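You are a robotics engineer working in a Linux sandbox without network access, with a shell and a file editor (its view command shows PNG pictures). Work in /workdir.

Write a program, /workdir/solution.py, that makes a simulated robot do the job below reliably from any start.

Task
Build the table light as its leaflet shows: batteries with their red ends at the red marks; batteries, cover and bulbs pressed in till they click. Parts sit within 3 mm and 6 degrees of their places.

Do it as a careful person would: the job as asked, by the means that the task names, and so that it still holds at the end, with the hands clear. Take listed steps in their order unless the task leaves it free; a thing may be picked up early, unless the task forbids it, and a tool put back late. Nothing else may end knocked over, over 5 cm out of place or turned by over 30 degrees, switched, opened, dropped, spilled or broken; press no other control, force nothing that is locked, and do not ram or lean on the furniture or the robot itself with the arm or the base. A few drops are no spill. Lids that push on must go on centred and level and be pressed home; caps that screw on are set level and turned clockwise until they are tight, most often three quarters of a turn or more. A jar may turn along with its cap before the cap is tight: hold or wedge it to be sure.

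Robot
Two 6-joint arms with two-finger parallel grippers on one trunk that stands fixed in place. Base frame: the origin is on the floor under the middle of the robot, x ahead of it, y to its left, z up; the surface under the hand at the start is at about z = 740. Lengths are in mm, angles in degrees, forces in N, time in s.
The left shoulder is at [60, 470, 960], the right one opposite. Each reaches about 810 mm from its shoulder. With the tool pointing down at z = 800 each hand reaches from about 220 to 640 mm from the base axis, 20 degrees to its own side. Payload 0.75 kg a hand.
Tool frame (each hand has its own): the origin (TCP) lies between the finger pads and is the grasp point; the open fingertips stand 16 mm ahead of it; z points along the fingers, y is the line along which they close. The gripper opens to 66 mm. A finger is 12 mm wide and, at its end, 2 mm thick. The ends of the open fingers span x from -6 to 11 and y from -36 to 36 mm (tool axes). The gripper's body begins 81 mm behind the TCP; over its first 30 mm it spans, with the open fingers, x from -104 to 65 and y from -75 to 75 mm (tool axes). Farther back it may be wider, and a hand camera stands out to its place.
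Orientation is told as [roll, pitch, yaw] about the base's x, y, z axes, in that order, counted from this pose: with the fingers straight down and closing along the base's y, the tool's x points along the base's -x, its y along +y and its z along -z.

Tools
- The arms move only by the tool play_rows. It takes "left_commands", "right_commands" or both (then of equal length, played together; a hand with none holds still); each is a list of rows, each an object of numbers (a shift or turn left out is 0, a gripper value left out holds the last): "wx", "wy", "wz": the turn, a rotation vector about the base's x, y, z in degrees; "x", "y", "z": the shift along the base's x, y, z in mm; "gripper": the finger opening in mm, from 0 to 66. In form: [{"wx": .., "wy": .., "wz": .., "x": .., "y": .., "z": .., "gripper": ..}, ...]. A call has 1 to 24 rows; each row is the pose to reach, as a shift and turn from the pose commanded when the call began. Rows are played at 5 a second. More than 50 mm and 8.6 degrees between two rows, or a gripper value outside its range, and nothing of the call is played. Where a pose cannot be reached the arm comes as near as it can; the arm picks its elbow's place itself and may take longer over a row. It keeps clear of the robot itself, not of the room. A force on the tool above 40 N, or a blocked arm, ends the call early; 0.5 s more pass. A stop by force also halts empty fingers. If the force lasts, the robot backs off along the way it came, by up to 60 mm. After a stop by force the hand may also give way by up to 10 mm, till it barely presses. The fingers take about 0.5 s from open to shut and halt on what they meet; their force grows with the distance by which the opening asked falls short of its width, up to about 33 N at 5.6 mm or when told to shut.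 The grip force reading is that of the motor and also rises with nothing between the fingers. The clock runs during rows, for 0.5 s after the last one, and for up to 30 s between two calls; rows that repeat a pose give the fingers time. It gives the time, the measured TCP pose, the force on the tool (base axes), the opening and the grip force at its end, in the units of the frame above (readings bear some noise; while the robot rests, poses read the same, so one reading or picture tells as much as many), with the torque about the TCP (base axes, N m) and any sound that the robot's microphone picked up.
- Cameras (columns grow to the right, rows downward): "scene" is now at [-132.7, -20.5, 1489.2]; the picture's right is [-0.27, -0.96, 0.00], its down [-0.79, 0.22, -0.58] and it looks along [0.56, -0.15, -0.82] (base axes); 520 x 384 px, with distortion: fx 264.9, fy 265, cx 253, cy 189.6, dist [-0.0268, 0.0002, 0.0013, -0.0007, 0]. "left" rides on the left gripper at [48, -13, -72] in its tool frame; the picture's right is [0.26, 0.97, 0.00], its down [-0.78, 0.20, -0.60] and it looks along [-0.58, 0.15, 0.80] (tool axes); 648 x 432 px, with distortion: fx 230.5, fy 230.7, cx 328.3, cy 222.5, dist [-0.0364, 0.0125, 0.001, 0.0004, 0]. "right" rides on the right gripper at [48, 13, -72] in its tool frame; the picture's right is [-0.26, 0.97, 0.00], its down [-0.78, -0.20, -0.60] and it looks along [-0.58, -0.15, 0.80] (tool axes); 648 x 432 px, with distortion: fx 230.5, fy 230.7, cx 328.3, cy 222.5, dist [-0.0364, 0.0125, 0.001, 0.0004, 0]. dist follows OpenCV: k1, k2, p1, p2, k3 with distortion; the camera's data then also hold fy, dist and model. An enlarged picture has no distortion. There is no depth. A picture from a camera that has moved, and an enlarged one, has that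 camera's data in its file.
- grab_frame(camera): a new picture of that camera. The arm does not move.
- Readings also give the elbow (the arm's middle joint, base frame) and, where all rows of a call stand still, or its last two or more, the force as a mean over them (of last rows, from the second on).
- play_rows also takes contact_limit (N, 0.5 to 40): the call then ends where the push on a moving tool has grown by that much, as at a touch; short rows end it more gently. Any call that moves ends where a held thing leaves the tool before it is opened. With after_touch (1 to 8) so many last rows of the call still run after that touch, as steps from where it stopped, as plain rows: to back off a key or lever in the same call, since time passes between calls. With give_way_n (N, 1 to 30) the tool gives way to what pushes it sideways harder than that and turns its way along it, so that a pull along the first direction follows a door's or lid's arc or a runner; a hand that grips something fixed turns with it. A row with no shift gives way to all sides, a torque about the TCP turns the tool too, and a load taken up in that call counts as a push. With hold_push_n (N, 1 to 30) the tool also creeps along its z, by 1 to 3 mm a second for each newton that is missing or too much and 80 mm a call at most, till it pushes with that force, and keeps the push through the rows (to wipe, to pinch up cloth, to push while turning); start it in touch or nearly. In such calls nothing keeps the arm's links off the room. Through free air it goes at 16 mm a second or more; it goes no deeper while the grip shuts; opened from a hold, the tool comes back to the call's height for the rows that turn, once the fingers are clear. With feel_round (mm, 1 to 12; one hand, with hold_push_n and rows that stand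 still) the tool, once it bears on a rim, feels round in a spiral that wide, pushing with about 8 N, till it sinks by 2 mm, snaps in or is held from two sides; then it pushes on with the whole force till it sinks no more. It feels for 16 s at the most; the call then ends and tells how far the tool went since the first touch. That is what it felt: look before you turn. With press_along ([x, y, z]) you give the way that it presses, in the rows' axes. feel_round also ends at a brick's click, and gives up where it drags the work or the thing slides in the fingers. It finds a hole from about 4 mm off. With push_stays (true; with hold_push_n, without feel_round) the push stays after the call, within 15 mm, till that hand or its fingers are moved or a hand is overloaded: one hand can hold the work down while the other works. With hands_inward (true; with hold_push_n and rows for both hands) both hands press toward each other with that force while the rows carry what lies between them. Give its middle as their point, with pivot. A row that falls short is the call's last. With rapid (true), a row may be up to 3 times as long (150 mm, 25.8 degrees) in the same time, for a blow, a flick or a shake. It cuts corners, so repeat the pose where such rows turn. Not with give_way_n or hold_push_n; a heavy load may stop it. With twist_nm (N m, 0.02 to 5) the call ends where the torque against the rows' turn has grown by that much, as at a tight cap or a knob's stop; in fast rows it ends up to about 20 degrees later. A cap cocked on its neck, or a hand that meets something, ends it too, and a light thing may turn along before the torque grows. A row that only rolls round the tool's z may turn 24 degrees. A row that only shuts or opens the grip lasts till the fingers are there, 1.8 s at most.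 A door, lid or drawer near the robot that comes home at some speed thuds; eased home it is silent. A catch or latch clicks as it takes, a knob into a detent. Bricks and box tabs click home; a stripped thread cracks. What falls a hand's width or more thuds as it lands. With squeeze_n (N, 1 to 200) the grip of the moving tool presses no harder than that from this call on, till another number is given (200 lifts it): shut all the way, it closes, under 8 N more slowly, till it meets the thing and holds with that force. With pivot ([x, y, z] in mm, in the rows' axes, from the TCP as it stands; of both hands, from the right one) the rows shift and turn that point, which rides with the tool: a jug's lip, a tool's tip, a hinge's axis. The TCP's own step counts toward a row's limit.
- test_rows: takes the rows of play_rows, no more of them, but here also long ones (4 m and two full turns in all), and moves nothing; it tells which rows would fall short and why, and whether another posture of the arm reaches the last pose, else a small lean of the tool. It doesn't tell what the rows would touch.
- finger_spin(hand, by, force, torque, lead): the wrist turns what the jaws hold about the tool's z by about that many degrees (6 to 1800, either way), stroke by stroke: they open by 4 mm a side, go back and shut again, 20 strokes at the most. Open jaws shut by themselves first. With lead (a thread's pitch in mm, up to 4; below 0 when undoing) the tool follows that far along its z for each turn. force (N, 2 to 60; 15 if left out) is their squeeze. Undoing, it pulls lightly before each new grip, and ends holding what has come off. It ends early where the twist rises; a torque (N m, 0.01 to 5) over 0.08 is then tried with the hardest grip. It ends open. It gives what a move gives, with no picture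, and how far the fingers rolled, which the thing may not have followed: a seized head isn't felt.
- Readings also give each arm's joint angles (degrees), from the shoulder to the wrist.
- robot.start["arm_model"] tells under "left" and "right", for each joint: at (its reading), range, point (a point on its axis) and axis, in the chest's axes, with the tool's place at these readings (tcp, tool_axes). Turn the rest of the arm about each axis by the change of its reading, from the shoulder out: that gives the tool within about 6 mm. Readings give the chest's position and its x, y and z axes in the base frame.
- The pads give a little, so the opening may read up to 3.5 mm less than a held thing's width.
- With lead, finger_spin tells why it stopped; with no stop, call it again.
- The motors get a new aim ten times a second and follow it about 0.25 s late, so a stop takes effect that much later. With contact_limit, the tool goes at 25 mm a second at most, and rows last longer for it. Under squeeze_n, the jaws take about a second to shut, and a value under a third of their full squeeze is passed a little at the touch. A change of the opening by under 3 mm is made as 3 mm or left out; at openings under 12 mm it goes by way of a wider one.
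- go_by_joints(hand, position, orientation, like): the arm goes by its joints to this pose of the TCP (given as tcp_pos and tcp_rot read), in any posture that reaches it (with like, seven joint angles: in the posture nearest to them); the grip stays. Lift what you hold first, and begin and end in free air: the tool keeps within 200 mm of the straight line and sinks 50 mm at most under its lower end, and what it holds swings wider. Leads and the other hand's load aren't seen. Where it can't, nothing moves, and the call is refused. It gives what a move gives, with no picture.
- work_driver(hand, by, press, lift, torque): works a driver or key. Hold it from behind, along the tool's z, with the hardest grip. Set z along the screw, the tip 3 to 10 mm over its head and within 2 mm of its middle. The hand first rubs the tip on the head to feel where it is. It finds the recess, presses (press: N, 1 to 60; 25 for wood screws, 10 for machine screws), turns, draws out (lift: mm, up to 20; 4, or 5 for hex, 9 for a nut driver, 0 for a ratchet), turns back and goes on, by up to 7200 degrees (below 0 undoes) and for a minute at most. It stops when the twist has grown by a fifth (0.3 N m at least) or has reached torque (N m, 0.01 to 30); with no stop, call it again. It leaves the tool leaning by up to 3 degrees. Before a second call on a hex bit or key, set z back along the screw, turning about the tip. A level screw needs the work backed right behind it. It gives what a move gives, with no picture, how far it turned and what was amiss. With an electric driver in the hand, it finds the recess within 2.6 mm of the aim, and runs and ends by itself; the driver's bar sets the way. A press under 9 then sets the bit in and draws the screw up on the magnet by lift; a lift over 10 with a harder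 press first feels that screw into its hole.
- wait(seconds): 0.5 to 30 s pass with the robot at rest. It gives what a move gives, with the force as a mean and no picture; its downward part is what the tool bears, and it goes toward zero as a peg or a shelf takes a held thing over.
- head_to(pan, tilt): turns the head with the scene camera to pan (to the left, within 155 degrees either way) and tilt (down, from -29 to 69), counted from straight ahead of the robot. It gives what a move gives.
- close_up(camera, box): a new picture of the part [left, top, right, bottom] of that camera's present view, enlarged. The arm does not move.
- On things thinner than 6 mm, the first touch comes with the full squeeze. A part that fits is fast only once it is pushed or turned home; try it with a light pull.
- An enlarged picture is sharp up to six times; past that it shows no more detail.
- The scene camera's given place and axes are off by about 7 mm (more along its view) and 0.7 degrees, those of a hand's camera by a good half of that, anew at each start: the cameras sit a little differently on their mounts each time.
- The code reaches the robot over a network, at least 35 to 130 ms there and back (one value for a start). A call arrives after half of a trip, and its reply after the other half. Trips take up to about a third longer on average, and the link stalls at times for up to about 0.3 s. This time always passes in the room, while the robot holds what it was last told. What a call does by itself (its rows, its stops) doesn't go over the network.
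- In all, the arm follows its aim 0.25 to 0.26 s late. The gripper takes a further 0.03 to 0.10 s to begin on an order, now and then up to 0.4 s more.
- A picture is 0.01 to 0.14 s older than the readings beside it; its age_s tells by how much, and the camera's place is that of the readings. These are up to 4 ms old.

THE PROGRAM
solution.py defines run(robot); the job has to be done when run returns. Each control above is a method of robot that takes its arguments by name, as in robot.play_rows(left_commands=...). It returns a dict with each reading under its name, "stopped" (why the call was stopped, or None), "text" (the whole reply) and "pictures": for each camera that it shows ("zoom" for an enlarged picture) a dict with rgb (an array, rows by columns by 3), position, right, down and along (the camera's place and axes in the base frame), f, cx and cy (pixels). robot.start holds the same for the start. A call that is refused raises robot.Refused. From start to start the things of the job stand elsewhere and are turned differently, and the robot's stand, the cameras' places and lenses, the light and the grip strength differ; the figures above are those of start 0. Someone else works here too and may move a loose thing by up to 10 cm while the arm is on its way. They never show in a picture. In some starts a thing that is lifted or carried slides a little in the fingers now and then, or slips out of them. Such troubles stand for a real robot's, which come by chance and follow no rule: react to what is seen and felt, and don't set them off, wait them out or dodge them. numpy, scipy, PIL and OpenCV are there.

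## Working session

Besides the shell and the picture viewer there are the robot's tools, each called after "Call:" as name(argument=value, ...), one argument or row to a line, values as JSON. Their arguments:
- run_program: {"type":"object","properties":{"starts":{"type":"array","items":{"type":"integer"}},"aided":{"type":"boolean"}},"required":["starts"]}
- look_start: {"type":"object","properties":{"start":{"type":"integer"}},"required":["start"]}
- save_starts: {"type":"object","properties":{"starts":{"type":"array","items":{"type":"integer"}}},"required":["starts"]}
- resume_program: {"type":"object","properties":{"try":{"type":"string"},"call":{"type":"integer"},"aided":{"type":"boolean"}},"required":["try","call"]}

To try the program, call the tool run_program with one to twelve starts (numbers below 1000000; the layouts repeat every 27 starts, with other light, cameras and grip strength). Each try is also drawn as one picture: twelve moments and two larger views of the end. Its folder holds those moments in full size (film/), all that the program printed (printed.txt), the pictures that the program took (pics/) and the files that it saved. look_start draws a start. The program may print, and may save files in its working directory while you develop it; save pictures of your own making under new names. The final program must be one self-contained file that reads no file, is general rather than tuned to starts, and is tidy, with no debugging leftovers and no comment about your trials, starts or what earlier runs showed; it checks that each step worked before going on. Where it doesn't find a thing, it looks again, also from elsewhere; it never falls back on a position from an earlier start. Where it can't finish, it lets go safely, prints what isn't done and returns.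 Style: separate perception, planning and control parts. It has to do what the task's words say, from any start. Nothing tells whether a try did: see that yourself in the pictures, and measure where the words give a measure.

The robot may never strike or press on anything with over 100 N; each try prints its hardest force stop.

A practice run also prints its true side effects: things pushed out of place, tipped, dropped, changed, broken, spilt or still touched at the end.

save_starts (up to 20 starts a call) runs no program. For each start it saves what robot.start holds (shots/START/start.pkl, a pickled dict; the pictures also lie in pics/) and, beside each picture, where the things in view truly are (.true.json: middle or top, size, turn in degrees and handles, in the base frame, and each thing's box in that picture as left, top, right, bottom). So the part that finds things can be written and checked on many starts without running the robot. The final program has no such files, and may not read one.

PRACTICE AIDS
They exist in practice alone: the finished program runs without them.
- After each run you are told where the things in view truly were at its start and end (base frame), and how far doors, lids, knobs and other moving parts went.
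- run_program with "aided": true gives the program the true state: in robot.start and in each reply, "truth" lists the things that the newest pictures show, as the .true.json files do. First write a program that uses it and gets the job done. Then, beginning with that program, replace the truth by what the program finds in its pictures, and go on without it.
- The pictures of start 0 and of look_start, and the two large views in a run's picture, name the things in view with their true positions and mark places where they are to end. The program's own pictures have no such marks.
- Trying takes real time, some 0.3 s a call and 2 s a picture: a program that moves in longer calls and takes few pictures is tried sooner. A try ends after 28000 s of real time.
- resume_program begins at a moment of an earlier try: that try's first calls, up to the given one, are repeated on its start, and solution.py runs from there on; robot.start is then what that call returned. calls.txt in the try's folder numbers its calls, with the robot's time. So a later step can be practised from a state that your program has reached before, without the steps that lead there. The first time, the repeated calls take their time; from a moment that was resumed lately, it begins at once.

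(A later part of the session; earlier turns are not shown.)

```bash
cd /workdir; cat src/o_carry.py
```

```text
# ======================================================================================
# Control, part 3: picking parts up
# ======================================================================================

PADS = np.array([PAD_X, 0.0, 10.0])


class Lost(Trouble):
    """A thing is not where it should be."""


class Blocked(Trouble):
    """A hand cannot get to a part."""


def centred(hold, nominal):
    """A part's pose in the tool frame once the pads have drawn it to their middle and squared it."""
    error = twist_between(nominal, hold, PADS) * [1, 0, 1, 0.3, 1, 0.3]
    error[[3, 5]] = error[[3, 5]].clip(-1.5, 1.5)
    return twist_pose(error, PADS) @ nominal


def take_hold(arm, tool, grip, opening):
    """Lowers the open hand from above to the tool pose and grips. Gives the joints' sag, and
    leaves the hand open and above again if that fails."""
    up = way_in(tool)
    arm.glide(shifted(tool, 28 * up), opening=opening)
    sag = arm.sag
    blocked = arm.come_down(PADS, apply(tool, PADS), 1.1, up) > 3.5
    if not blocked:
        arm.set_opening(0, squeeze_n=grip.squeeze)
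    note('grip', miss=twist_between(tool, arm.tool), width=arm.width, f=arm.force, ff=arm.reply[arm.hand + '_finger_force'])  #D
    if blocked or not grip.width - 5 < arm.width < grip.width + 3:
        arm.set_opening(opening, squeeze_n=FULL_SQUEEZE)
        arm.glide(shifted(tool, HOVER * up), 9, sag)
        raise Blocked("the fingers met something on the way down") if blocked else Trouble("the grip missed")
    return sag


class Carry:
    """One part in one hand, from its pick to its release."""

    def __init__(self, crew, planner, move):
        self.crew, self.planner, self.bench, self.move = crew, planner, planner.bench, move
        self.part, self.arm = move.part, move.arm
        self.hold, self.origin = None, None  # the part's pose in the tool frame; the spot it was taken from
        self.aimed = move.tool  # the tool's last goal

    @property
    def holding(self):
        return self.arm.load is not None and self.arm.width > self.move.grip.width - 6

    @property
    def grip(self):
        """The grip as it has turned out."""
        return Grip(inv(self.hold), self.move.grip.width, self.move.grip.squeeze, 0.0)

    def view(self, margin, least=0.3, also=()):
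        """A view from the hand of the part, with so many mm round it, and of further points."""
        points = self.part.centre + (self.part.reach + margin) * directions(30)
        return self.crew.eyes.from_hand(self.arm, np.vstack([points, *also]), least)

    def inspect(self):
        """Measures the part from close by and suits the move to that; gives by how much higher than
        on the map the hand sees it."""
        part, bench, failed = self.part, self.bench, []
        for _ in range(4):
            move = self.move
            self.crew.travel(self.arm, self.planner.look_posture(move, failed), bench.obstacles(), FULL_OPENING)
            view = self.view(14)
            T0 = part.T  #D
            if not gauge_loose(part, view, bench):
                if failed:
                    raise Lost(f"{part.name}: not found where it was")
                failed.append(self.arm.q)
                continue
            rival = part.name == "stem" and abs(part.T[2, 2]) < 0.7 and likelier_stem(part, view, bench)
            if rival:
                bench.parts[bench.parts.index(part)] = rival
                raise Blocked("stem: it is of another length")
            over = bench.settle(part, view.eye)
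            self.move = self.planner.revised(move)
            if self.move is None:
                raise Blocked(f"{part.name}: out of reach where it is")
            note('inspect', d=twist_between(T0, part.T, part.centre), over=over, grip=rotvec(TOOL_DOWN @ self.move.grip.T[:3, :3]), w=self.move.grip.width, open=self.move.opening, cost=self.move.cost)  #D
            self.arm = self.move.arm
            if self.arm is move.arm and np.linalg.norm(twist_between(move.tool, self.move.tool)[3:]) < 28:
                break
        return over

    def pick(self):
        over = self.inspect()
        arm, part, move = self.arm, self.part, self.move
        self.aimed, self.origin, up = shifted(move.tool, over * UP), Spot(part.T), way_in(move.tool)
        self.crew.travel(arm, arm.posture_for(shifted(self.aimed, HOVER * up)), self.bench.obstacles(), move.opening)
        sag = self.take(shifted(part.T, over * UP), self.aimed, move.opening)
        arm.glide(shifted(arm.tool, HOVER * up), 9, sag)
        self.look()

    def take(self, T, tool, opening):
        """Grips the part, which is at T, with the tool at that pose; gives the joints' sag."""
        arm, part, grip = self.arm, self.part, self.move.grip
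        sag = take_hold(arm, tool, grip, opening)
        met = inv(arm.tool) @ T
        self.hold = centred(met, like(part.shape, inv(grip.T), met))
        arm.load = apply(self.hold, part.corners)
        return sag

    def look(self, least=0.3, also=()):
        """Measures how the part sits in the hand, in a view that shows further points too; gives that."""
        arm, part = self.arm, self.part
        part.T = arm.tool @ self.hold
        if not self.holding:
            raise Lost(f"{part.name}: it slipped out of the fingers")
        view = self.view(6, least, also)
        fit = gauge_held(part, view, arm.tool, self.bench.sight_blockers(but=part))
        note('held', view, [Thing(part.name, part.shape, fit.T)], share=fit.share, n=fit.count, d=twist_between(self.hold, inv(arm.tool) @ fit.T, PADS), w=arm.width)  #D
        if fit.share > 0.45:
            self.hold = inv(arm.tool) @ fit.T
        part.T, arm.load = arm.tool @ self.hold, apply(self.hold, part.corners)
        return view


# ======================================================================================
# Control, part 4: putting parts in place
# ======================================================================================

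HOME = 2.1  # how far over its place a part may be seen when it is down
BOTTOM = 1.0  # a part that gets lower than this over its place has sunk past its click
ENTERING_PUSHES = ((3.0, 0.0), (7.0, 0.0), (5.0, 3.0))  # newtons, and mm of stirring
SEATING_PUSHES = (3.0, 8.0, 15.0)
CLICK_PUSHES = (0.2, 0.45, 0.66)  # as shares of the fingers' squeeze: beyond that a part slides
TOP_PUSHES = (8.0, 20.0, 29.0)
TOP_OPENINGS = {"battery": 6.0, "cover": 12.0, "bulb": 6.0}
# Where a part is aimed in each attempt, in mm along the camera's sight and across it.
AIMS = [(0, 0), (0, 0), (1.3, 0), (-1.3, 0), (0, 1.3), (0, -1.3)]


class Misfit(Trouble):
    """A part does not belong in the seat in which it is tried."""


class Placing:
    """The putting of a held part on a spot."""

    def __init__(self, carry, spot):
        self.carry, self.spot, self.arm, self.part, self.bench = carry, spot, carry.arm, carry.part, carry.bench
        self.target = None  # the spot's pose as the hand's camera shows it
        self.sag = None  # the joints' sag before the part touches anything
        self.release, self.clicks_before = FULL_OPENING, self.arm.clicks

    @property
    def clicked(self):
        return self.spot.clicks and self.arm.clicks > self.clicks_before

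    @property
    def lead(self):
        """The point of the part that has to find its way in, in the tool frame."""
        upright = isinstance(self.part.shape, Turned) and abs(self.part.T[2, 2]) > 0.9
        return apply(self.carry.hold, np.zeros(3) if upright else self.part.middle)

    def tool_over(self, height):
        """The tool's pose when the part is so high over the target."""
        return shifted(self.target, height * UP) @ inv(self.carry.hold)

    def goal(self, height):
        return apply(self.tool_over(height), self.lead)

    @property
    def off(self):
        """How far the lead is from where it is to end."""
        return apply(self.arm.tool, self.lead) - self.goal(0)

    def is_within(self, height):
        """Whether the part is in its guide, and lower over the target than that."""
        return self.off[2] < height and np.hypot(*self.off[:2]) < 8

    def carry_out(self):
        self.bring_over()
        if self.spot.guide:
            self.insert()
        else:
            self.lay_down()

    def look(self, guide_may_hide=False):
        """Measures both the part in the hand and the spot."""
        spot = self.spot
        if spot.guide:
            least = 0.3 if spot.guide.name == "stem" else 0.55
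            self.sight(self.carry.look(least, spot.T[:3, 3] + 32 * directions(20)), guide_may_hide)
        else:
            self.carry.look()
            self.target = like(self.part.shape, spot.T, self.part.T)

    def sight(self, view, guide_may_hide):
        """Sets the target by how the view shows the guide; the map of the base follows that."""
        bench, spot, guide = self.bench, self.spot, self.spot.guide
        seen = gauge_guide(guide, view, bench.sight_blockers(but=guide))
        note('guide', view, [Thing(guide.name, guide.shape, seen.T), self.part], bench.sight_blockers(but=guide), share=seen.share, n=seen.count, d=twist_between(guide.T, seen.T, spot.T[:3, 3]))  #D
        if not (guide_may_hide and seen.count < 55):
            if seen.share < 0.5 or seen.count < 20:
                raise Lost(f"{guide.name}: not found where it was")
            self.target = seen.T @ spot.local
            if guide is bench.base:
                bench.move_base(seen.T)
            elif spot.seat:
                bench.move_base(shifted(bench.base.T, apply(seen.T, guide.middle) - guide.centre))
        self.target = like(self.part.shape, self.target, self.part.T)

    def bring_over(self):
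        """Carries the part to above the spot, anew if either turns out to have shifted."""
        arm, part, carry = self.arm, self.part, self.carry
        for _ in range(3):
            plan = carry.planner.put_pose(arm, part, self.spot, carry.grip)
            if plan is None:
                raise Trouble(f"{part.name}: it cannot be put there as it sits in the fingers")
            carry.aimed, self.release = plan
            above = arm.posture_for(shifted(carry.aimed, self.spot.hover * UP))
            carry.crew.travel(arm, above, self.bench.obstacles(but=part))
            self.look()
            if np.linalg.norm(twist_between(carry.aimed, self.tool_over(0))) < 14:
                return
        raise Trouble(f"{part.name}: it keeps shifting")

    def lay_down(self):
        arm = self.arm
        arm.glide(self.tool_over(12))
        self.sag = arm.sag
        arm.close_in(self.lead, self.goal(0), 3.0)
        arm.press(arm.aim, self.lead, 2.0)
        arm.relax(self.sag)
        self.part.T = arm.tool @ self.carry.hold
        self.bench.settle(self.part)
        self.let_go(self.spot.hover)

    def insert(self):
        """Puts the part into its guide and lets go of it there."""
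        part, spot = self.part, self.spot
        for aim in AIMS:
            self.line_up(*aim)
            if self.go_in():
                break
            self.lift_out()
            self.look()
        else:
            raise Trouble(f"{part.name}: it does not go in")
        self.let_go(spot.hover)
        part.T = like(part.shape, spot.T, part.T)
        if not self.clicked:
            self.confirm()
        if spot.seat:
            self.bench.seat(part, spot.seat)
            spot.seat.mute = spot.clicks and not self.clicked

    def line_up(self, along, across):
        """Turns the part as it has to be on its way down to just over the spot, and moves the target
        aside by so many mm along the camera's sight and across it."""
        arm, part = self.arm, self.part
        arm.glide(self.tool_over(self.spot.clear + 13))
        self.look()
        for height in (9, 6):
            held = arm.tool @ self.carry.hold
            self.target = like(part.shape, self.target, held)
            if np.linalg.norm(twist_between(held, self.target)[3:]) > min(1.5, 55 / part.reach):
                arm.glide(self.tool_over(self.spot.clear + height))
        sight = unit((self.target[:3, 3] - apply(arm.tool, arm.mount[:3, 3])) * [1, 1, 0])
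        self.target, self.sag = shifted(self.target, along * sight + across * np.cross(UP, sight)), arm.sag

    def go_in(self):
        """One attempt from just over the guide; tells whether the part is to stay as it ends."""
        arm, part, spot, carry = self.arm, self.part, self.spot, self.carry
        over = arm.close_in(self.lead, self.goal(spot.entry + 2), spot.tolerance)
        note('lined', miss=twist_between(self.target, arm.tool @ carry.hold), f=arm.force, q=arm.q)  #D
        if over > 8 and spot.seat and any(seat.rank > spot.seat.rank for seat in self.bench.free_seats(part)):
            self.bench.rule_out(part, spot.seat)
            self.lift_out()
            raise Misfit(f"{part.name}: it does not come down here, so it is tried elsewhere")
        hold, lowest = carry.hold, self.push_in()
        arm.relax(self.sag)
        if self.clicked:
            return True
        slid = max(-self.off[2], 0.0)
        carry.hold = inv(arm.tool) @ shifted(arm.tool @ hold, slid * UP)
        self.look(guide_may_hide=True)
        note('seated', off=twist_between(self.target, part.T), home=self.is_within(HOME), f=arm.force, slid=slid, lowest=lowest)  #D
        if not spot.clicks:
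            return self.is_within(HOME)
        bottomed = lowest < BOTTOM and slid < 2 and self.is_within(BOTTOM)
        if not (bottomed and self.bench.has_choice(part, spot.seat)):
            if not self.is_within(spot.entry - 3):
                return False
            pressed = self.push_on_top()
            if self.clicked:
                return True
            carry.take(part.T, part.T @ inv(hold), self.release)
            self.look(guide_may_hide=True)
            note('retaken', off=twist_between(self.target, part.T), pressed=pressed)  #D
            if not (pressed and self.is_within(2 * HOME)):
                return False
        if part.refusals[spot.seat.rank] >= MOST_REFUSALS:
            return True
        part.refusals[spot.seat.rank] += 1
        self.lift_out()
        raise Misfit(f"{part.name}: no click here, so it is tried elsewhere")

    def push_in(self):
        """Sets the part on its guide with a light push and, if it enters, presses it home: till it
        is down or, if it is to click, till it clicks or slides in the fingers. Gives how low over
        the target it got before the last and hardest push."""
        arm, spot = self.arm, self.spot
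        arm.creep(self.lead, self.goal(spot.entry - 2))
        touch = arm.aim
        for newtons, stir in ENTERING_PUSHES:
            arm.press(touch, self.lead, newtons, stir)
            note('enter', N=newtons, miss=twist_between(self.target, arm.tool @ self.carry.hold), f=arm.force, click=int(self.clicked))  #D
            if self.off[2] < spot.entry - 3 or self.clicked:
                break
        else:
            return self.off[2]
        touch, heights = arm.lowered(touch, spot.entry - 2 - 2 * spot.clicks), [self.off[2]]
        with suppress(Trouble):
            for newtons in arm.squeeze * np.array(CLICK_PUSHES) if spot.clicks else SEATING_PUSHES:
                if self.clicked:
                    break
                arm.press(touch, self.lead, newtons)
                note('press', N=newtons, miss=twist_between(self.target, arm.tool @ self.carry.hold), f=arm.force, click=int(self.clicked), w=arm.width)  #D
                heights.append(self.off[2])
                if heights[-1] < (-1.0 if spot.clicks else 1.3):
                    break
        return min(heights[:3])

    def push_on_top(self):
        """Lets go of the part and presses on its top till it clicks, as the pads' friction alone
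        may be too weak for that. Tells whether the fingers stayed on it."""
        arm, part, opening = self.arm, self.part, TOP_OPENINGS[self.part.name]
        centre = part.centre  #D
        self.let_go(part.top[2] + 10 - apply(arm.tool, FINGER_END.corners)[:, 2].min())
        gauge_loose(part, self.carry.view(14), self.bench)
        tool, point = self.carry.planner.press_pose(arm, part, opening)
        note('topfrom', d=part.centre - centre, point=point, turn=twist_between(arm.tool, tool)[3:], z=tool[:3, 2])  #D
        arm.glide(shifted(tool, 10 * UP), opening=opening)
        goal, stays = apply(tool, point), True
        arm.come_down(point, goal, 0.8)
        touch, height = arm.aim, arm.tool[2, 3]
        with suppress(Trouble):
            for newtons in TOP_PUSHES:
                if stays and not self.clicked:
                    arm.press(arm.lowered(touch, height - arm.tool[2, 3]), point, newtons)
                    off = apply(arm.tool, point) - goal
                    stays = off[2] > -9 and np.hypot(*off[:2]) < 6
                    note('top', N=newtons, off=off, f=arm.force, click=int(self.clicked), w=arm.width)  #D
        arm.relax(self.sag)
        arm.glide(shifted(arm.tool, 8 * UP), 8, self.sag)
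        return stays

    def lift_out(self):
        self.arm.glide(shifted(self.arm.tool, (self.spot.hover - self.off[2]) * UP), 7, self.sag)

    def let_go(self, height):
        arm = self.arm
        arm.set_opening(self.release, squeeze_n=FULL_SQUEEZE)
        arm.load = None
        arm.glide(shifted(arm.tool, height * way_in(arm.tool)), 8, self.sag)

    def confirm(self):
        """Looks whether the part has stayed where it was put."""
        part, view = self.part, self.carry.view(25, 0.5)
        self.sight(view, guide_may_hide=True)
        if not gauge_loose(part, view, self.bench):
            raise Lost(f"{part.name}: it did not stay where it was put")
        off = twist_between(like(part.shape, self.target, part.T), part.T)
        note('stayed', off=off)  #D
        if np.linalg.norm(off[:3]) > 5.5 or np.linalg.norm(off[3:]) > 7:
            raise Trouble(f"{part.name}: it sits askew")
        part.T = like(part.shape, self.spot.T, part.T)
```

```bash
cd /workdir; cat src/m_control.py src/n_scout.py
```

```text
# ======================================================================================
# Control, part 1: moving a soft arm
# ======================================================================================

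# A joint rests short of its aim, by LAG_UP after it went up and by LAG_DOWN after it went down.
LAG_UP = np.array([0.25, -0.35, -0.05, 0.25, 0.2, 0.4])
LAG_DOWN = np.array([-0.3, -1.6, -1.2, -0.2, -0.2, -0.35])
STIFFNESS = np.array([3.5, 3.8, 4.5, 1.0, 2.2, 0.5])  # N m for a degree
PLAY = LAG_UP - LAG_DOWN
AIM_JITTER = 0.3  # mm by which the motors' aim is off anew with each shift
RANDOM = np.random.default_rng(0)


class Trouble(Exception):
    """A step did not go as planned."""


class Backlash:
    """Many guesses at how far each joint's aim may lead or trail it before the joint moves."""

    def __init__(self, lag, slack, count=400):
        scatter = RANDOM.normal(size=(3, count, 6))
        self.width = PLAY * np.exp(0.25 * scatter[0])
        self.lead = lag + self.width * np.clip((1 - slack) / 2 + 0.2 * scatter[1], 0, 1) + 0.06 * scatter[2]

    def follows(self, lag, count=None):
        """How far the joints move, by each of so many guesses, when their aim is lag ahead."""
        return lag - np.clip(lag, self.lead[:count] - self.width[:count], self.lead[:count])

    def learn(self, lag, moved, jitter):
        """Keeps the guesses that explain how the joints moved."""
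        self.lead += 0.02 * RANDOM.standard_t(3, size=self.lead.shape)
        self.width *= np.exp(0.02 * RANDOM.normal(size=self.lead.shape))
        errors = self.follows(lag + jitter * RANDOM.normal(size=(8, *self.lead.shape))) - moved
        for j, weight in enumerate(((1 + (errors / 0.07) ** 2) ** -3).sum(axis=0).T):
            kept = RANDOM.choice(len(weight), len(weight), p=weight / weight.sum())
            self.lead[:, j], self.width[:, j] = self.lead[kept, j], self.width[kept, j]


class Arm:
    """One arm: what it reads, what it is told, and where that truly puts the tool."""

    def __init__(self, robot, hand, calibration):
        self.robot, self.hand, self.calibration = robot, hand, calibration
        self.take(robot.start)
        self.lens = robot.start["pictures"][hand]
        self.said_mount = inv(forward(hand, self.q)) @ said_pose(self.lens)
        self.aim, self.slack, self.opening = self.q.copy(), np.zeros(6), FULL_OPENING
        self.clicks, self.load, self.backlash = 0, None, None
        self.misses, self.astray = [], False  # tool poses at which work failed; whether the aim is in doubt

    def take(self, reply):
        self.reply, self.q = reply, read_posture(reply, self.hand)
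        self.width, self.squeeze = reply[self.hand + "_width"], reply[self.hand + "_finger_force"]
        self.force = np.array(reply[self.hand + "_ft_force"], float)

    @property
    def offsets(self):
        return self.calibration.offsets(self.hand)

    @property
    def mount(self):
        return self.said_mount @ self.calibration.mount_error(self.hand)

    @property
    def tool(self):
        return self.tool_at(self.q)

    def tool_at(self, q):
        return forward(self.hand, q + self.offsets)

    def posture_for(self, T):
        return inverse(self.hand, T) - self.offsets

    def view_from(self, T):
        """A stand-in for the view that the open hand's camera would have with the tool at T."""
        return View(self.lens["rgb"], 1.1 * self.lens["f"], (self.lens["cx"], self.lens["cy"]), T @ self.mount,
                    finger_blinds(self.mount, FULL_OPENING))

    def reset_to(self, q):
        """Goes to a posture by the robot's own way, which leaves no doubt about the aim."""
        T = forward(self.hand, q)
        turn = Rotation.from_matrix(T[:3, :3] @ TOOL_DOWN).as_euler("xyz", degrees=True)
        before = self.q
        self.call("go_by_joints", hand=self.hand, position=T[:3, 3].tolist(), orientation=turn.tolist(),
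                  like=np.insert(q, 2, 0.0).tolist())
        self.aim, self.slack, self.astray = np.array(q, float), np.clip(self.q - before, -1, 1), False

    def call(self, control, **arguments):
        """Has the robot move. Raises Trouble if it refuses, is stopped or falls short."""
        try:
            self.take(getattr(self.robot, control)(**arguments))
        except self.robot.Refused as refusal:
            raise Trouble(f"the {self.hand} arm refused: {refusal}") from None
        self.clicks += any(sound in str(self.reply.get("heard")) for sound in ("snap", "click"))
        note('heard', what=self.reply['heard']) if 'heard' in self.reply else None  #D
        fault = self.reply["stopped"] or next((key for key in self.reply if "out of reach" in key), None)
        if fault:
            self.aim, self.slack, self.astray = self.q.copy(), np.zeros(6), True
            raise Trouble(f"the {self.hand} arm stopped: {fault}")

    def play(self, aims, opening=None, **options):
        """Plays one row for each aim."""
        self.opening = self.opening if opening is None else float(np.clip(opening, 0, FULL_OPENING))
        for first in range(0, len(aims), 24):
            part, origin = aims[first:first + 24], forward(self.hand, self.aim)
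            rows = [dict(zip(("x", "y", "z", "wx", "wy", "wz"), twist_between(origin, T).tolist()))
                    for T in forward(self.hand, np.array(part))]
            if opening is not None:
                rows = [dict(row, gripper=self.opening) for row in rows]
            self.call("play_rows", **{self.hand + "_commands": rows}, **options)
            for aim in part:
                self.slack = np.clip(self.slack + 2 * (aim - self.aim) / PLAY, -1, 1)
                self.aim = np.array(aim)

    def follow(self, postures, opening=None, speed=44.0, rest=0):
        """Moves through the postures at up to speed mm a row, aiming ahead by the joints' lag."""
        slack, aims, at = self.slack, [], self.q
        for goal in postures:
            for q in in_steps(self.hand, [at, goal], speed, 7.0 * speed / 44)[1:]:
                slack = np.clip(slack + 3 * (q - at) / PLAY, -1, 1)
                aims.append(q + LAG_DOWN + (slack + 1) / 2 * PLAY)
                at = q
            aims.append(aims[-1])
        aims = in_steps(self.hand, [self.aim, *aims[:-1]], *((140, 24) if speed > 50 else (49, 8.4)))[1:]
        self.play([*aims, *[aims[-1]] * rest], opening, **({"rapid": True} if speed > 50 else {}))

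    @property
    def sag(self):
        """How far the aim is off the joints in free air, apart from their play."""
        return self.aim - self.q - self.slack * PLAY / 2

    def glide(self, T, step=10.0, sag=None, **options):
        """Moves the tool straight to T, at step mm a row, aiming as far off as the joints now sag."""
        twist, sag = twist_between(self.tool, T), self.sag if sag is None else sag
        count = int(max(np.linalg.norm(twist[:3]) / step, np.linalg.norm(twist[3:]) / 5)) + 1
        slack, at, aims = self.slack, self.q, []
        for k in range(1, count + 1):
            q = self.posture_for(twist_pose(twist * k / count, self.tool[:3, 3]) @ self.tool)
            slack = np.clip(slack + (q - at) / 0.08, -1, 1)
            aims.append(q + sag + slack * PLAY / 2)
            at = q
        self.play([*in_steps(self.hand, [self.aim, *aims], 49, 8.4)[1:], aims[-1]], **options)
        self.backlash = Backlash(self.aim - self.q, self.slack)

    def creep(self, point, goal):
        """Shifts the aim once, so that a point of the tool is likely to come nearest to the goal.
        A shift without a turn is what the arm makes most surely."""
        origin, centre = forward(self.hand, self.aim), apply(self.tool, point)
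        moves = jacobian(self.hand, self.q + self.offsets, centre)[:3]
        turns = np.linalg.inv(jacobian(self.hand, self.aim, origin[:3, 3]))[:, :3]
        jitter = AIM_JITTER * RANDOM.normal(size=(24, 3)) @ turns.T
        miss = shift = goal - centre
        for scatter in (5, 2, 0.6, 0.2):
            shifts = np.vstack([shift, shift + scatter * RANDOM.normal(size=(150, 3))])
            lag = (self.aim - self.q + shifts @ turns.T)[:, None]
            made = self.backlash.follows(lag + jitter, len(jitter))
            onward = self.backlash.follows(lag - made - 3 * turns[:, 2], len(jitter))
            cost = (miss - made @ moves.T) ** 2 @ (1, 1, 0.12) + (onward @ moves.T + 3 * UP) ** 2 @ (0.3, 0.3, 0.02)
            shift = shifts[(cost.mean(axis=1) + 0.0005 * (shifts ** 2).sum(axis=1)).argmin()]
        count, before = int(np.linalg.norm(shift) / 8) + 1, self.q
        self.play([inverse(self.hand, shifted(origin, shift * k / count)) for k in [*range(1, count + 1), count]])
        self.backlash.learn(self.aim - before, self.q - before, AIM_JITTER * np.linalg.norm(turns, axis=1))
        note('~creep', hand=self.hand, miss=miss, shift=shift, left=goal - apply(self.tool, point), dq=self.q - before, lag=self.aim - self.q)  #D

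    def close_in(self, point, goal, tolerance, up=UP):
        """Lowers a point of the tool to the goal in ever smaller steps, till it is within the
        tolerance of it sideways or is held up. Gives how far it stays above."""
        free, over = self.force @ up, np.inf
        for k in range(9):
            off, before = apply(self.tool, point) - goal, over
            over, aside = off @ up, np.linalg.norm(np.cross(off, up))
            held_up = self.force @ up - free > 6 and before - over < 1.5
            if over < 1.3 and aside < tolerance * (1 + k / 8) or held_up or k > 5 and over > 4:
                break
            self.creep(point, goal + max(0.45 * over - 1, over - 12, 0) * up)
        note('close', k=k, off=apply(self.tool, point) - goal)  #D
        return (apply(self.tool, point) - goal) @ up

    def come_down(self, point, goal, tolerance, up=UP):
        """Closes in on the goal, and then overcomes what friction still keeps the tool above it.
        Gives how far it stays above."""
        free = self.force @ up
        over = self.close_in(point, goal, tolerance, up)
        for _ in range(3):
            if 2 < over < 8 and self.force @ up - free < 5:
                self.play([self.lowered(self.aim, over)] * 2)
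                over = (apply(self.tool, point) - goal) @ up
        return over

    def lowered(self, aim, by):
        return aim + self.posture_for(shifted(self.tool, -by * UP)) - self.q

    def press(self, aim, point, newtons, stir=0.0):
        """Presses straight down at a point of the tool, from the aim at which it just touches.
        The aim then goes round in a spiral, up to stir mm wide."""
        J = jacobian(self.hand, self.q + self.offsets, apply(self.tool, point))
        aims = list(np.linspace(self.aim, aim - newtons * np.degrees(J[2]) / 1000 / STIFFNESS, 4)[1:])
        widths = stir * np.array([0.4, 0.5, 0.6, 0.7, 0.8, 0.9, 1, 1, 1, 1, 1, 1, 0.5, 0] if stir else [0])
        shifts = widths[:, None] * about(2, 60 * np.arange(len(widths)))[:, 0]
        self.play(aims + list(inverse(self.hand, shifted(forward(self.hand, aims[-1]), shifts))))

    def relax(self, sag):
        """Takes the load off the tool and leaves it where it is."""
        self.play(np.linspace(self.aim, self.q + sag, 4)[1:])
        self.slack = np.zeros(6)

    def set_opening(self, opening, **options):
        self.play([self.aim] * 3, opening, **options)


# ======================================================================================
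# Control, part 2: looking round the bench
# ======================================================================================

ROOF = block("roof", (150, 760), (-700, 700), (700, 882))
# Where a hand looks at its side of the bench: (x from the middle of the mat, distance, lean).
SIDE_STOPS = [(0, 330, 20), (110, 290, 30), (-130, 290, 30), (0, 300, 35)]
BASE_STOPS = [(260, 45), (230, 55)]
HEAD_POSES = [(0, 52), (-7, 47), (7, 57)]


class Crew:
    """Both arms and the cameras. One arm works at a time, while the other is parked."""

    def __init__(self, robot):
        self.calibration = Calibration()
        self.eyes = Eyes(robot, self.calibration)
        self.arms = [Arm(robot, hand, self.calibration) for hand in SIDE]

    def travel(self, arm, goal, things, opening=None):
        self.park(things, but=arm)
        way, room = route(arm, goal, things, max(arm.width, opening or 0), arm.load)
        note('travel', goal=goal.round(), room=room, n=len(way)) if room < 3 else None  #D
        arm.follow(way, opening, speed=90 if arm.load is None else 44, rest=3)
        note('~travel', hand=arm.hand, q=arm.q, goal=goal, lag=arm.aim - arm.q, slack=arm.slack)  #D

    def park(self, things, but=None):
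        for arm in self.arms:
            goal, speed = (PARKED, 90) if arm.load is None else (READY, 44)
            if arm is not but and np.abs(arm.q - goal).max() > 10:
                arm.follow(route(arm, goal, things, arm.width, arm.load)[0], speed=speed)

    def back_off(self, arm):
        """After a stop, lifts the hand clear and makes sure of its aim again."""
        for _ in range(3):
            if arm.astray:
                with suppress(Trouble):
                    arm.follow([raised(arm, arm.q, np.clip(TABLE_Z + 190 - arm.tool[2, 3], 25, 110))], speed=20)
                    arm.reset_to(raised(arm, arm.q, 8))

    def retire(self, arm, bench):
        """Parks an arm; what it still holds is set down on its mat first."""
        self.back_off(arm)
        if arm.load is not None:
            mat = bench.tray if arm.hand == "left" else bench.mat
            load = apply(arm.tool, arm.load)
            above = shifted(arm.tool, apply(mat.T, (-90, -115, 60)) - (*load.mean(axis=0)[:2], load[:, 2].min()))
            self.travel(arm, arm.posture_for(above), bench.obstacles())
            arm.glide(shifted(above, -50 * UP), 8)
            arm.set_opening(FULL_OPENING)
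            arm.load = None
        self.park(bench.obstacles(), but=next(other for other in self.arms if other is not arm))


class Scout:
    """Finds out what is where."""

    def __init__(self, crew):
        self.crew, self.calibration, self.eyes = crew, crew.calibration, crew.eyes
        self.bench, self.marks, self.views = None, [], []

    def survey(self):
        """Maps the bench, calibrates the arms on it and reads the leaflet; gives the leaflet's steps."""
        for arm in self.crew.arms:
            arm.reset_to(PARKED)
        steps = None
        for pan, tilt in HEAD_POSES:
            self.eyes.aim_head(pan, tilt)
            if self.bench is None:
                self._map_bench()
            if self.bench is not None:
                steps = self._read_leaflet()
            if steps:
                break
        else:
            raise Trouble("the base, the mats or the leaflet cannot be made out")
        self.bench.seats = [seat for step in steps for seat in step]
        self._tour(self.crew.arms, calibrating=True)
        self.marks = []
        self._search()
        Search(self.bench, self.views[:1]).find_clutter()
        return steps

    def _map_bench(self):
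        view = self.eyes.overview()
        found = [find_base(view, BASE)]
        if found[0][0] is None:
            return
        y, aside = found[0][0].T[1, 3], np.arange(190, 350, 60)
        found += [find_mat(view, "tray", TRAY, y + aside), find_mat(view, "mat", MAT, y - aside)]
        wide = self.eyes.from_head([(x, y, z) for x, z in ((590, TABLE_Z), (900, 1020)) for y in (-420, 400)])
        leaflet = find_leaflet(wide)[0]
        note('wide', wide, [leaflet] if leaflet else [])  #D
        if leaflet is None or any(thing is None for thing, _ in found):
            return
        for thing, fit in found:
            self.calibration.add_landmark(thing.name, thing.T)
            self.calibration.sight(view, thing.name, fit)
        self.calibration.solve()
        self.marks, self.views = [thing for thing, _ in found], [view]
        self.bench = Bench(*self.marks, leaflet)
        self.leaflet_seen = (wide, inv(wide.T) @ leaflet.T)

    def _read_leaflet(self):
        wide, seen = self.leaflet_seen
        leaflet = self.bench.leaflet
        leaflet.T = self.calibration.camera(wide.source) @ seen
        view = self.eyes.from_head(apply(leaflet.T, [(0, y, z) for y in (-215, 215) for z in (-5, 300)]))
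        leaflet.T = track(leaflet, [view], (), spread(4, 4, 4, 0.5, 0.5, 1)).T
        self.leaflet_seen = (view, inv(view.T) @ leaflet.T)
        reading = read_leaflet(view, leaflet)
        note('leaflet', view, [leaflet], reading=reading)  #D
        return reading and building_steps(*reading)

    def _side_of(self, arm):
        """The mat on an arm's side, and spots all over the ground where parts of that side may be."""
        mat, ys = (self.bench.tray, (-240, 201)) if arm.hand == "left" else (self.bench.mat, (-160, 201))
        return mat, apply(mat.T, [(x, y, 10) for x in range(-200, 201, 40) for y in range(*ys, 40)])

    def _cover(self, views, spots):
        """How well the views show each spot; each steep view adds 1."""
        return sum((view.shows(spots) * np.clip((unit(view.eye - spots)[:, 2] - 0.6) / 0.3, 0, 1)
                    for view in views if view.source[0] != "scene"), np.zeros(len(spots)))

    def _tour(self, arms, calibrating=False):
        for arm in arms:
            mat = self._side_of(arm)[0]
            for k, (x, distance, lean) in enumerate(SIDE_STOPS):
                self.look_at(arm, apply(mat.T, (x, 0, 15)), distance, lean, mat, calibrating)
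                if calibrating and k == 0:
                    self._sight_fingers(arm, mat)
                if calibrating and k % 2 == 0:
                    self.look_at(arm, self.bench.base.centre, *BASE_STOPS[k // 2], self.bench.base, True)

    def _sight_fingers(self, arm, mat):
        """Finds where the hand's camera sits, by how its fingers show against the bright mat."""
        ends = [(x, y, z) for x in (-15, 18) for y in (-52, 52) for z in (-14, 20)]
        q = np.vstack([self._viewpoints(arm, apply(mat.T, (x, y, 0)), 235, 40)
                       for x in (-70, 0, 70) for y in (-60, 60)])
        eyes = (arm.tool_at(q) @ arm.mount)[:, None, :3, 3]
        rays = apply(arm.tool_at(q), JAWS.marks[::10, :3]) - eyes
        behind = eyes + rays * (eyes[..., 2:] - TABLE_Z) / np.maximum(-rays[..., 2:], 1)
        costs = outside_by(np.abs(apply(inv(mat.T), behind)[..., :2]) - (150, 105)).clip(0).mean(axis=1)
        views = []
        for _ in range(4):
            best = q[(costs + np.abs(q - arm.q).max(axis=1) / 40).argmin()]
            costs += 25 * np.exp(-np.abs(q - best).max(axis=1) / 30)
            self.crew.travel(arm, best, self.ceiling, FULL_OPENING)
            views.append(self.eyes.from_hand(arm, apply(arm.tool, ends)))
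            fit = find_fingers(views, arm.said_mount)
            note('fingers', views[-1], share=fit.share, n=fit.count, off=twist_between(np.eye(4), fit.T))  #D
            if fit.share > 0.98 - 0.04 * len(views) and len(views) > 1:
                break
        self.calibration.sight_fingers(arm.hand, arm.said_mount, fit)

    @property
    def ceiling(self):
        """What a hand keeps clear of while it looks round."""
        return [ROOF, TRUNK, Thing("leaflet", LEAFLET, self.bench.leaflet.T, berth=25.0)]

    def _viewpoints(self, arm, target, distance, lean):
        q = np.vstack([viewpoints(arm, target, distance * k, lean) for k in (1, 1.25)])
        return q[arm_gaps(arm, q, FULL_OPENING, self.ceiling).min(axis=1) > 0] if len(q) else q

    def look_at(self, arm, target, distance, lean, mark=None, calibrating=False):
        """Takes a view of the target from above; None if the arm finds no place for that."""
        bench, calibration = self.bench, self.calibration
        q = self._viewpoints(arm, target, distance, lean)
        if not len(q):
            return None
        spots = apply(mark.T, mark.corners) if mark is bench.base else self._side_of(arm)[1]
        spots = spots if mark else target + 50 * directions(20) * [1, 1, 0.3]
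        eyes = (arm.tool_at(q) @ arm.mount)[:, None, :3, 3]
        cover = in_sight(arm, q, spots, FULL_OPENING) * np.clip((unit(eyes - spots)[..., 2] - 0.6) / 0.3, 0, 1)
        score = (3 if mark is bench.base else 20) * (cover * 0.3 ** self._cover(self.views, spots)).mean(axis=1)
        score -= np.abs(q - arm.q).max(axis=1) / 100
        if calibrating:
            score += [calibration.gain((arm.hand, each, forward(arm.hand, each) @ arm.said_mount), target, mark.name)
                      for each in q]
        self.crew.travel(arm, q[score.argmax()], self.ceiling, FULL_OPENING)
        view = self.eyes.from_hand(arm, np.vstack([target, spots[in_sight(arm, arm.q[None], spots, FULL_OPENING)[0]]]), 0.55)
        sighted = [self._sight(view, thing) for thing in sorted(self.marks, key=lambda thing: thing is not mark)]
        note('tour', view, self.marks, hand=arm.hand, q=arm.q.round(), ok=sighted)  #D
        if any(sighted) or not calibrating:
            self.views.append(view)
        return view

    def _sight(self, view, mark):
        """Betters the calibration by a landmark, if the view shows enough of it."""
        calibration = self.calibration
        if len(visible_edges(view, mark.shape, mark.T)) < 50 or view.scale(mark.centre) < 0.7:
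            return False
        doubt = 2 * calibration.doubt(view.source, mark.centre, mark.name)
        fit = align(mark, [view], (), doubt + spread(3, 3, 3, 1, 1, 1), 2, track(mark, [view], (), doubt).T)
        if fit.share < 0.6 or fit.count < 50:
            return False
        calibration.sight(view, mark.name, fit)
        calibration.solve()
        for thing in self.marks:
            thing.T = calibration.landmark(thing.name)
        for each in (view, *self.views):
            each.T = calibration.camera(each.source)
        leaflet_view, seen = self.leaflet_seen
        self.bench.leaflet.T = calibration.camera(leaflet_view.source) @ seen
        return True

    def _search(self, rounds=3):
        """Finds the loose parts in the views, and looks again where some are missing or doubtful."""
        bench, checked = self.bench, []
        for more in range(rounds, -1, -1):
            bench.parts = [part for part in bench.parts if part not in bench.loose or part.credit > TRUSTED
                           or not self._cover(self.views, part.centre[None])[0]]
            search = Search(bench, self.views)
            if "cover" in bench.missing():
                search.find_cover()
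            for name in sorted(set(bench.missing()) & set(KINDS), key=lambda name: -KINDS[name].stencils[0].shape.radius):
                search.find(KINDS[name], bench.missing()[name])
            for part in bench.loose:
                bench.settle(part)
            doubtful = [part.centre for part in bench.loose if part.credit <= TRUSTED
                        and all(np.linalg.norm(part.centre - point) > 25 for point in checked)]
            note('search', missing=bench.missing(), doubtful=' '.join(f'{p.name[:6]}{p.centre[:2].round()}{p.credit:.2f}' for p in bench.loose if p.credit <= .55))  #D
            if not more or not (doubtful or bench.missing()):
                break
            for point in doubtful[:3]:
                checked.append(point)
                self._look_closer(point)
            for arm in self._arms_for(bench.missing()):
                spots = self._side_of(arm)[1]
                for _ in range(2):
                    nearby = np.linalg.norm(spots[:, None] - spots, axis=2) < 70
                    self._look_closer(spots[(nearby @ 0.2 ** self._cover(self.views, spots)).argmax()])

    def _arms_for(self, names):
        hands = {"right" if name == "cover" or "shade" in name else "left" for name in names}
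        return [arm for arm in self.crew.arms if arm.hand in hands]

    def _look_closer(self, point):
        for arm in sorted(self.crew.arms, key=lambda arm: np.linalg.norm(SHOULDER[arm.hand] - point)):
            if self.look_at(arm, point, 230, 45) is not None:
                return

    def seek(self, lost):
        """Seeks a part that is not where it was: round there first, then all over the bench."""
        bench, known = self.bench, self.bench.loose
        self.views = [self._find_fixtures()]
        bench.forget(lost)
        self._check_seats(self.views[0])
        if lost.name in bench.missing():
            self._look_closer(np.r_[lost.centre[:2], TABLE_Z + 15])
            self._search(rounds=1)
        if lost.name in bench.missing() or any(part.credit <= TRUSTED for part in bench.loose if part not in known):
            self.take_stock()
        for part in bench.loose:
            if part.shape is lost.shape and np.linalg.norm(part.centre - lost.centre) < 12:
                part.credit, part.refusals = FOUND_AGAIN, lost.refusals

    def take_stock(self):
        """Forgets the loose parts, and finds everything afresh."""
        bench = self.bench
        self.views = [self._find_fixtures()]
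        bench.parts = bench.riders
        self._check_seats(self.views[0])
        self._tour(self._arms_for(bench.missing()))
        self._search()

    def look_over(self):
        """Finds the base and the mats again, and checks what is on the base."""
        self._check_seats(self._find_fixtures())

    def _find_fixtures(self):
        """Brings the base and the mats on the map to where an overview shows them; gives that."""
        bench = self.bench
        self.crew.park(bench.obstacles())
        for pan, tilt in HEAD_POSES:
            self.eyes.aim_head(pan, tilt)
            view = self.eyes.overview()
            fit = refind_base(view, Joined([bench.base, *bench.riders]), bench.base.T)
            note('base', view, [Thing('base', Joined([bench.base, *bench.riders]), fit.T)], share=fit.share, place=flat_place(fit.T)) if fit else None  #D
            if fit:
                bench.move_base(on_table(view, fit.T))
                for mat in (bench.tray, bench.mat):
                    fit = refind_mat(view, mat)
                    note('mat', name=mat.name, share=fit and fit.share, d=fit and flat_place(on_table(view, fit.T)) - flat_place(mat.T)) if not fit or np.linalg.norm(twist_between(mat.T, on_table(view, fit.T))) > 1.5 else None  #D
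                    if fit:
                        bench.move_mat(mat, on_table(view, fit.T))
                return view
        raise Trouble("the base cannot be found")

    def _check_seats(self, view):
        """Puts the map right where a part has left its seat, or where a lost one stands in a seat."""
        bench = self.bench
        for seat in bench.seats:
            if seat.part and not seat.clicks:
                fit = gauge_seated(seat.part, view, bench)
                note('check', name=seat.name, share=fit.share, n=fit.count) if fit.share < .65 else None  #D
                if fit.count > 45 and fit.share < 0.4:
                    print(f"A {seat.name} has left its place.")
                    bench.forget(seat.part)
            elif not seat.part and seat.name in set(bench.missing()) & set(KINDS) and not (seat.on and not seat.on.part):
                part = Thing(seat.name, seat.shape, shifted(bench.base.T @ seat.T, 2 * seat.clicks * UP))
                fit = gauge_seated(part, view, bench)
                note('checkfree', name=seat.name, share=fit.share, n=fit.count) if fit.share > .4 else None  #D
                if fit.count > 45 and fit.share > 0.62 and likeness_of(part, view, bench) > 0.35:
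                    bench.parts.append(part)
                    if not seat.clicks:
                        bench.seat(part, seat)
```

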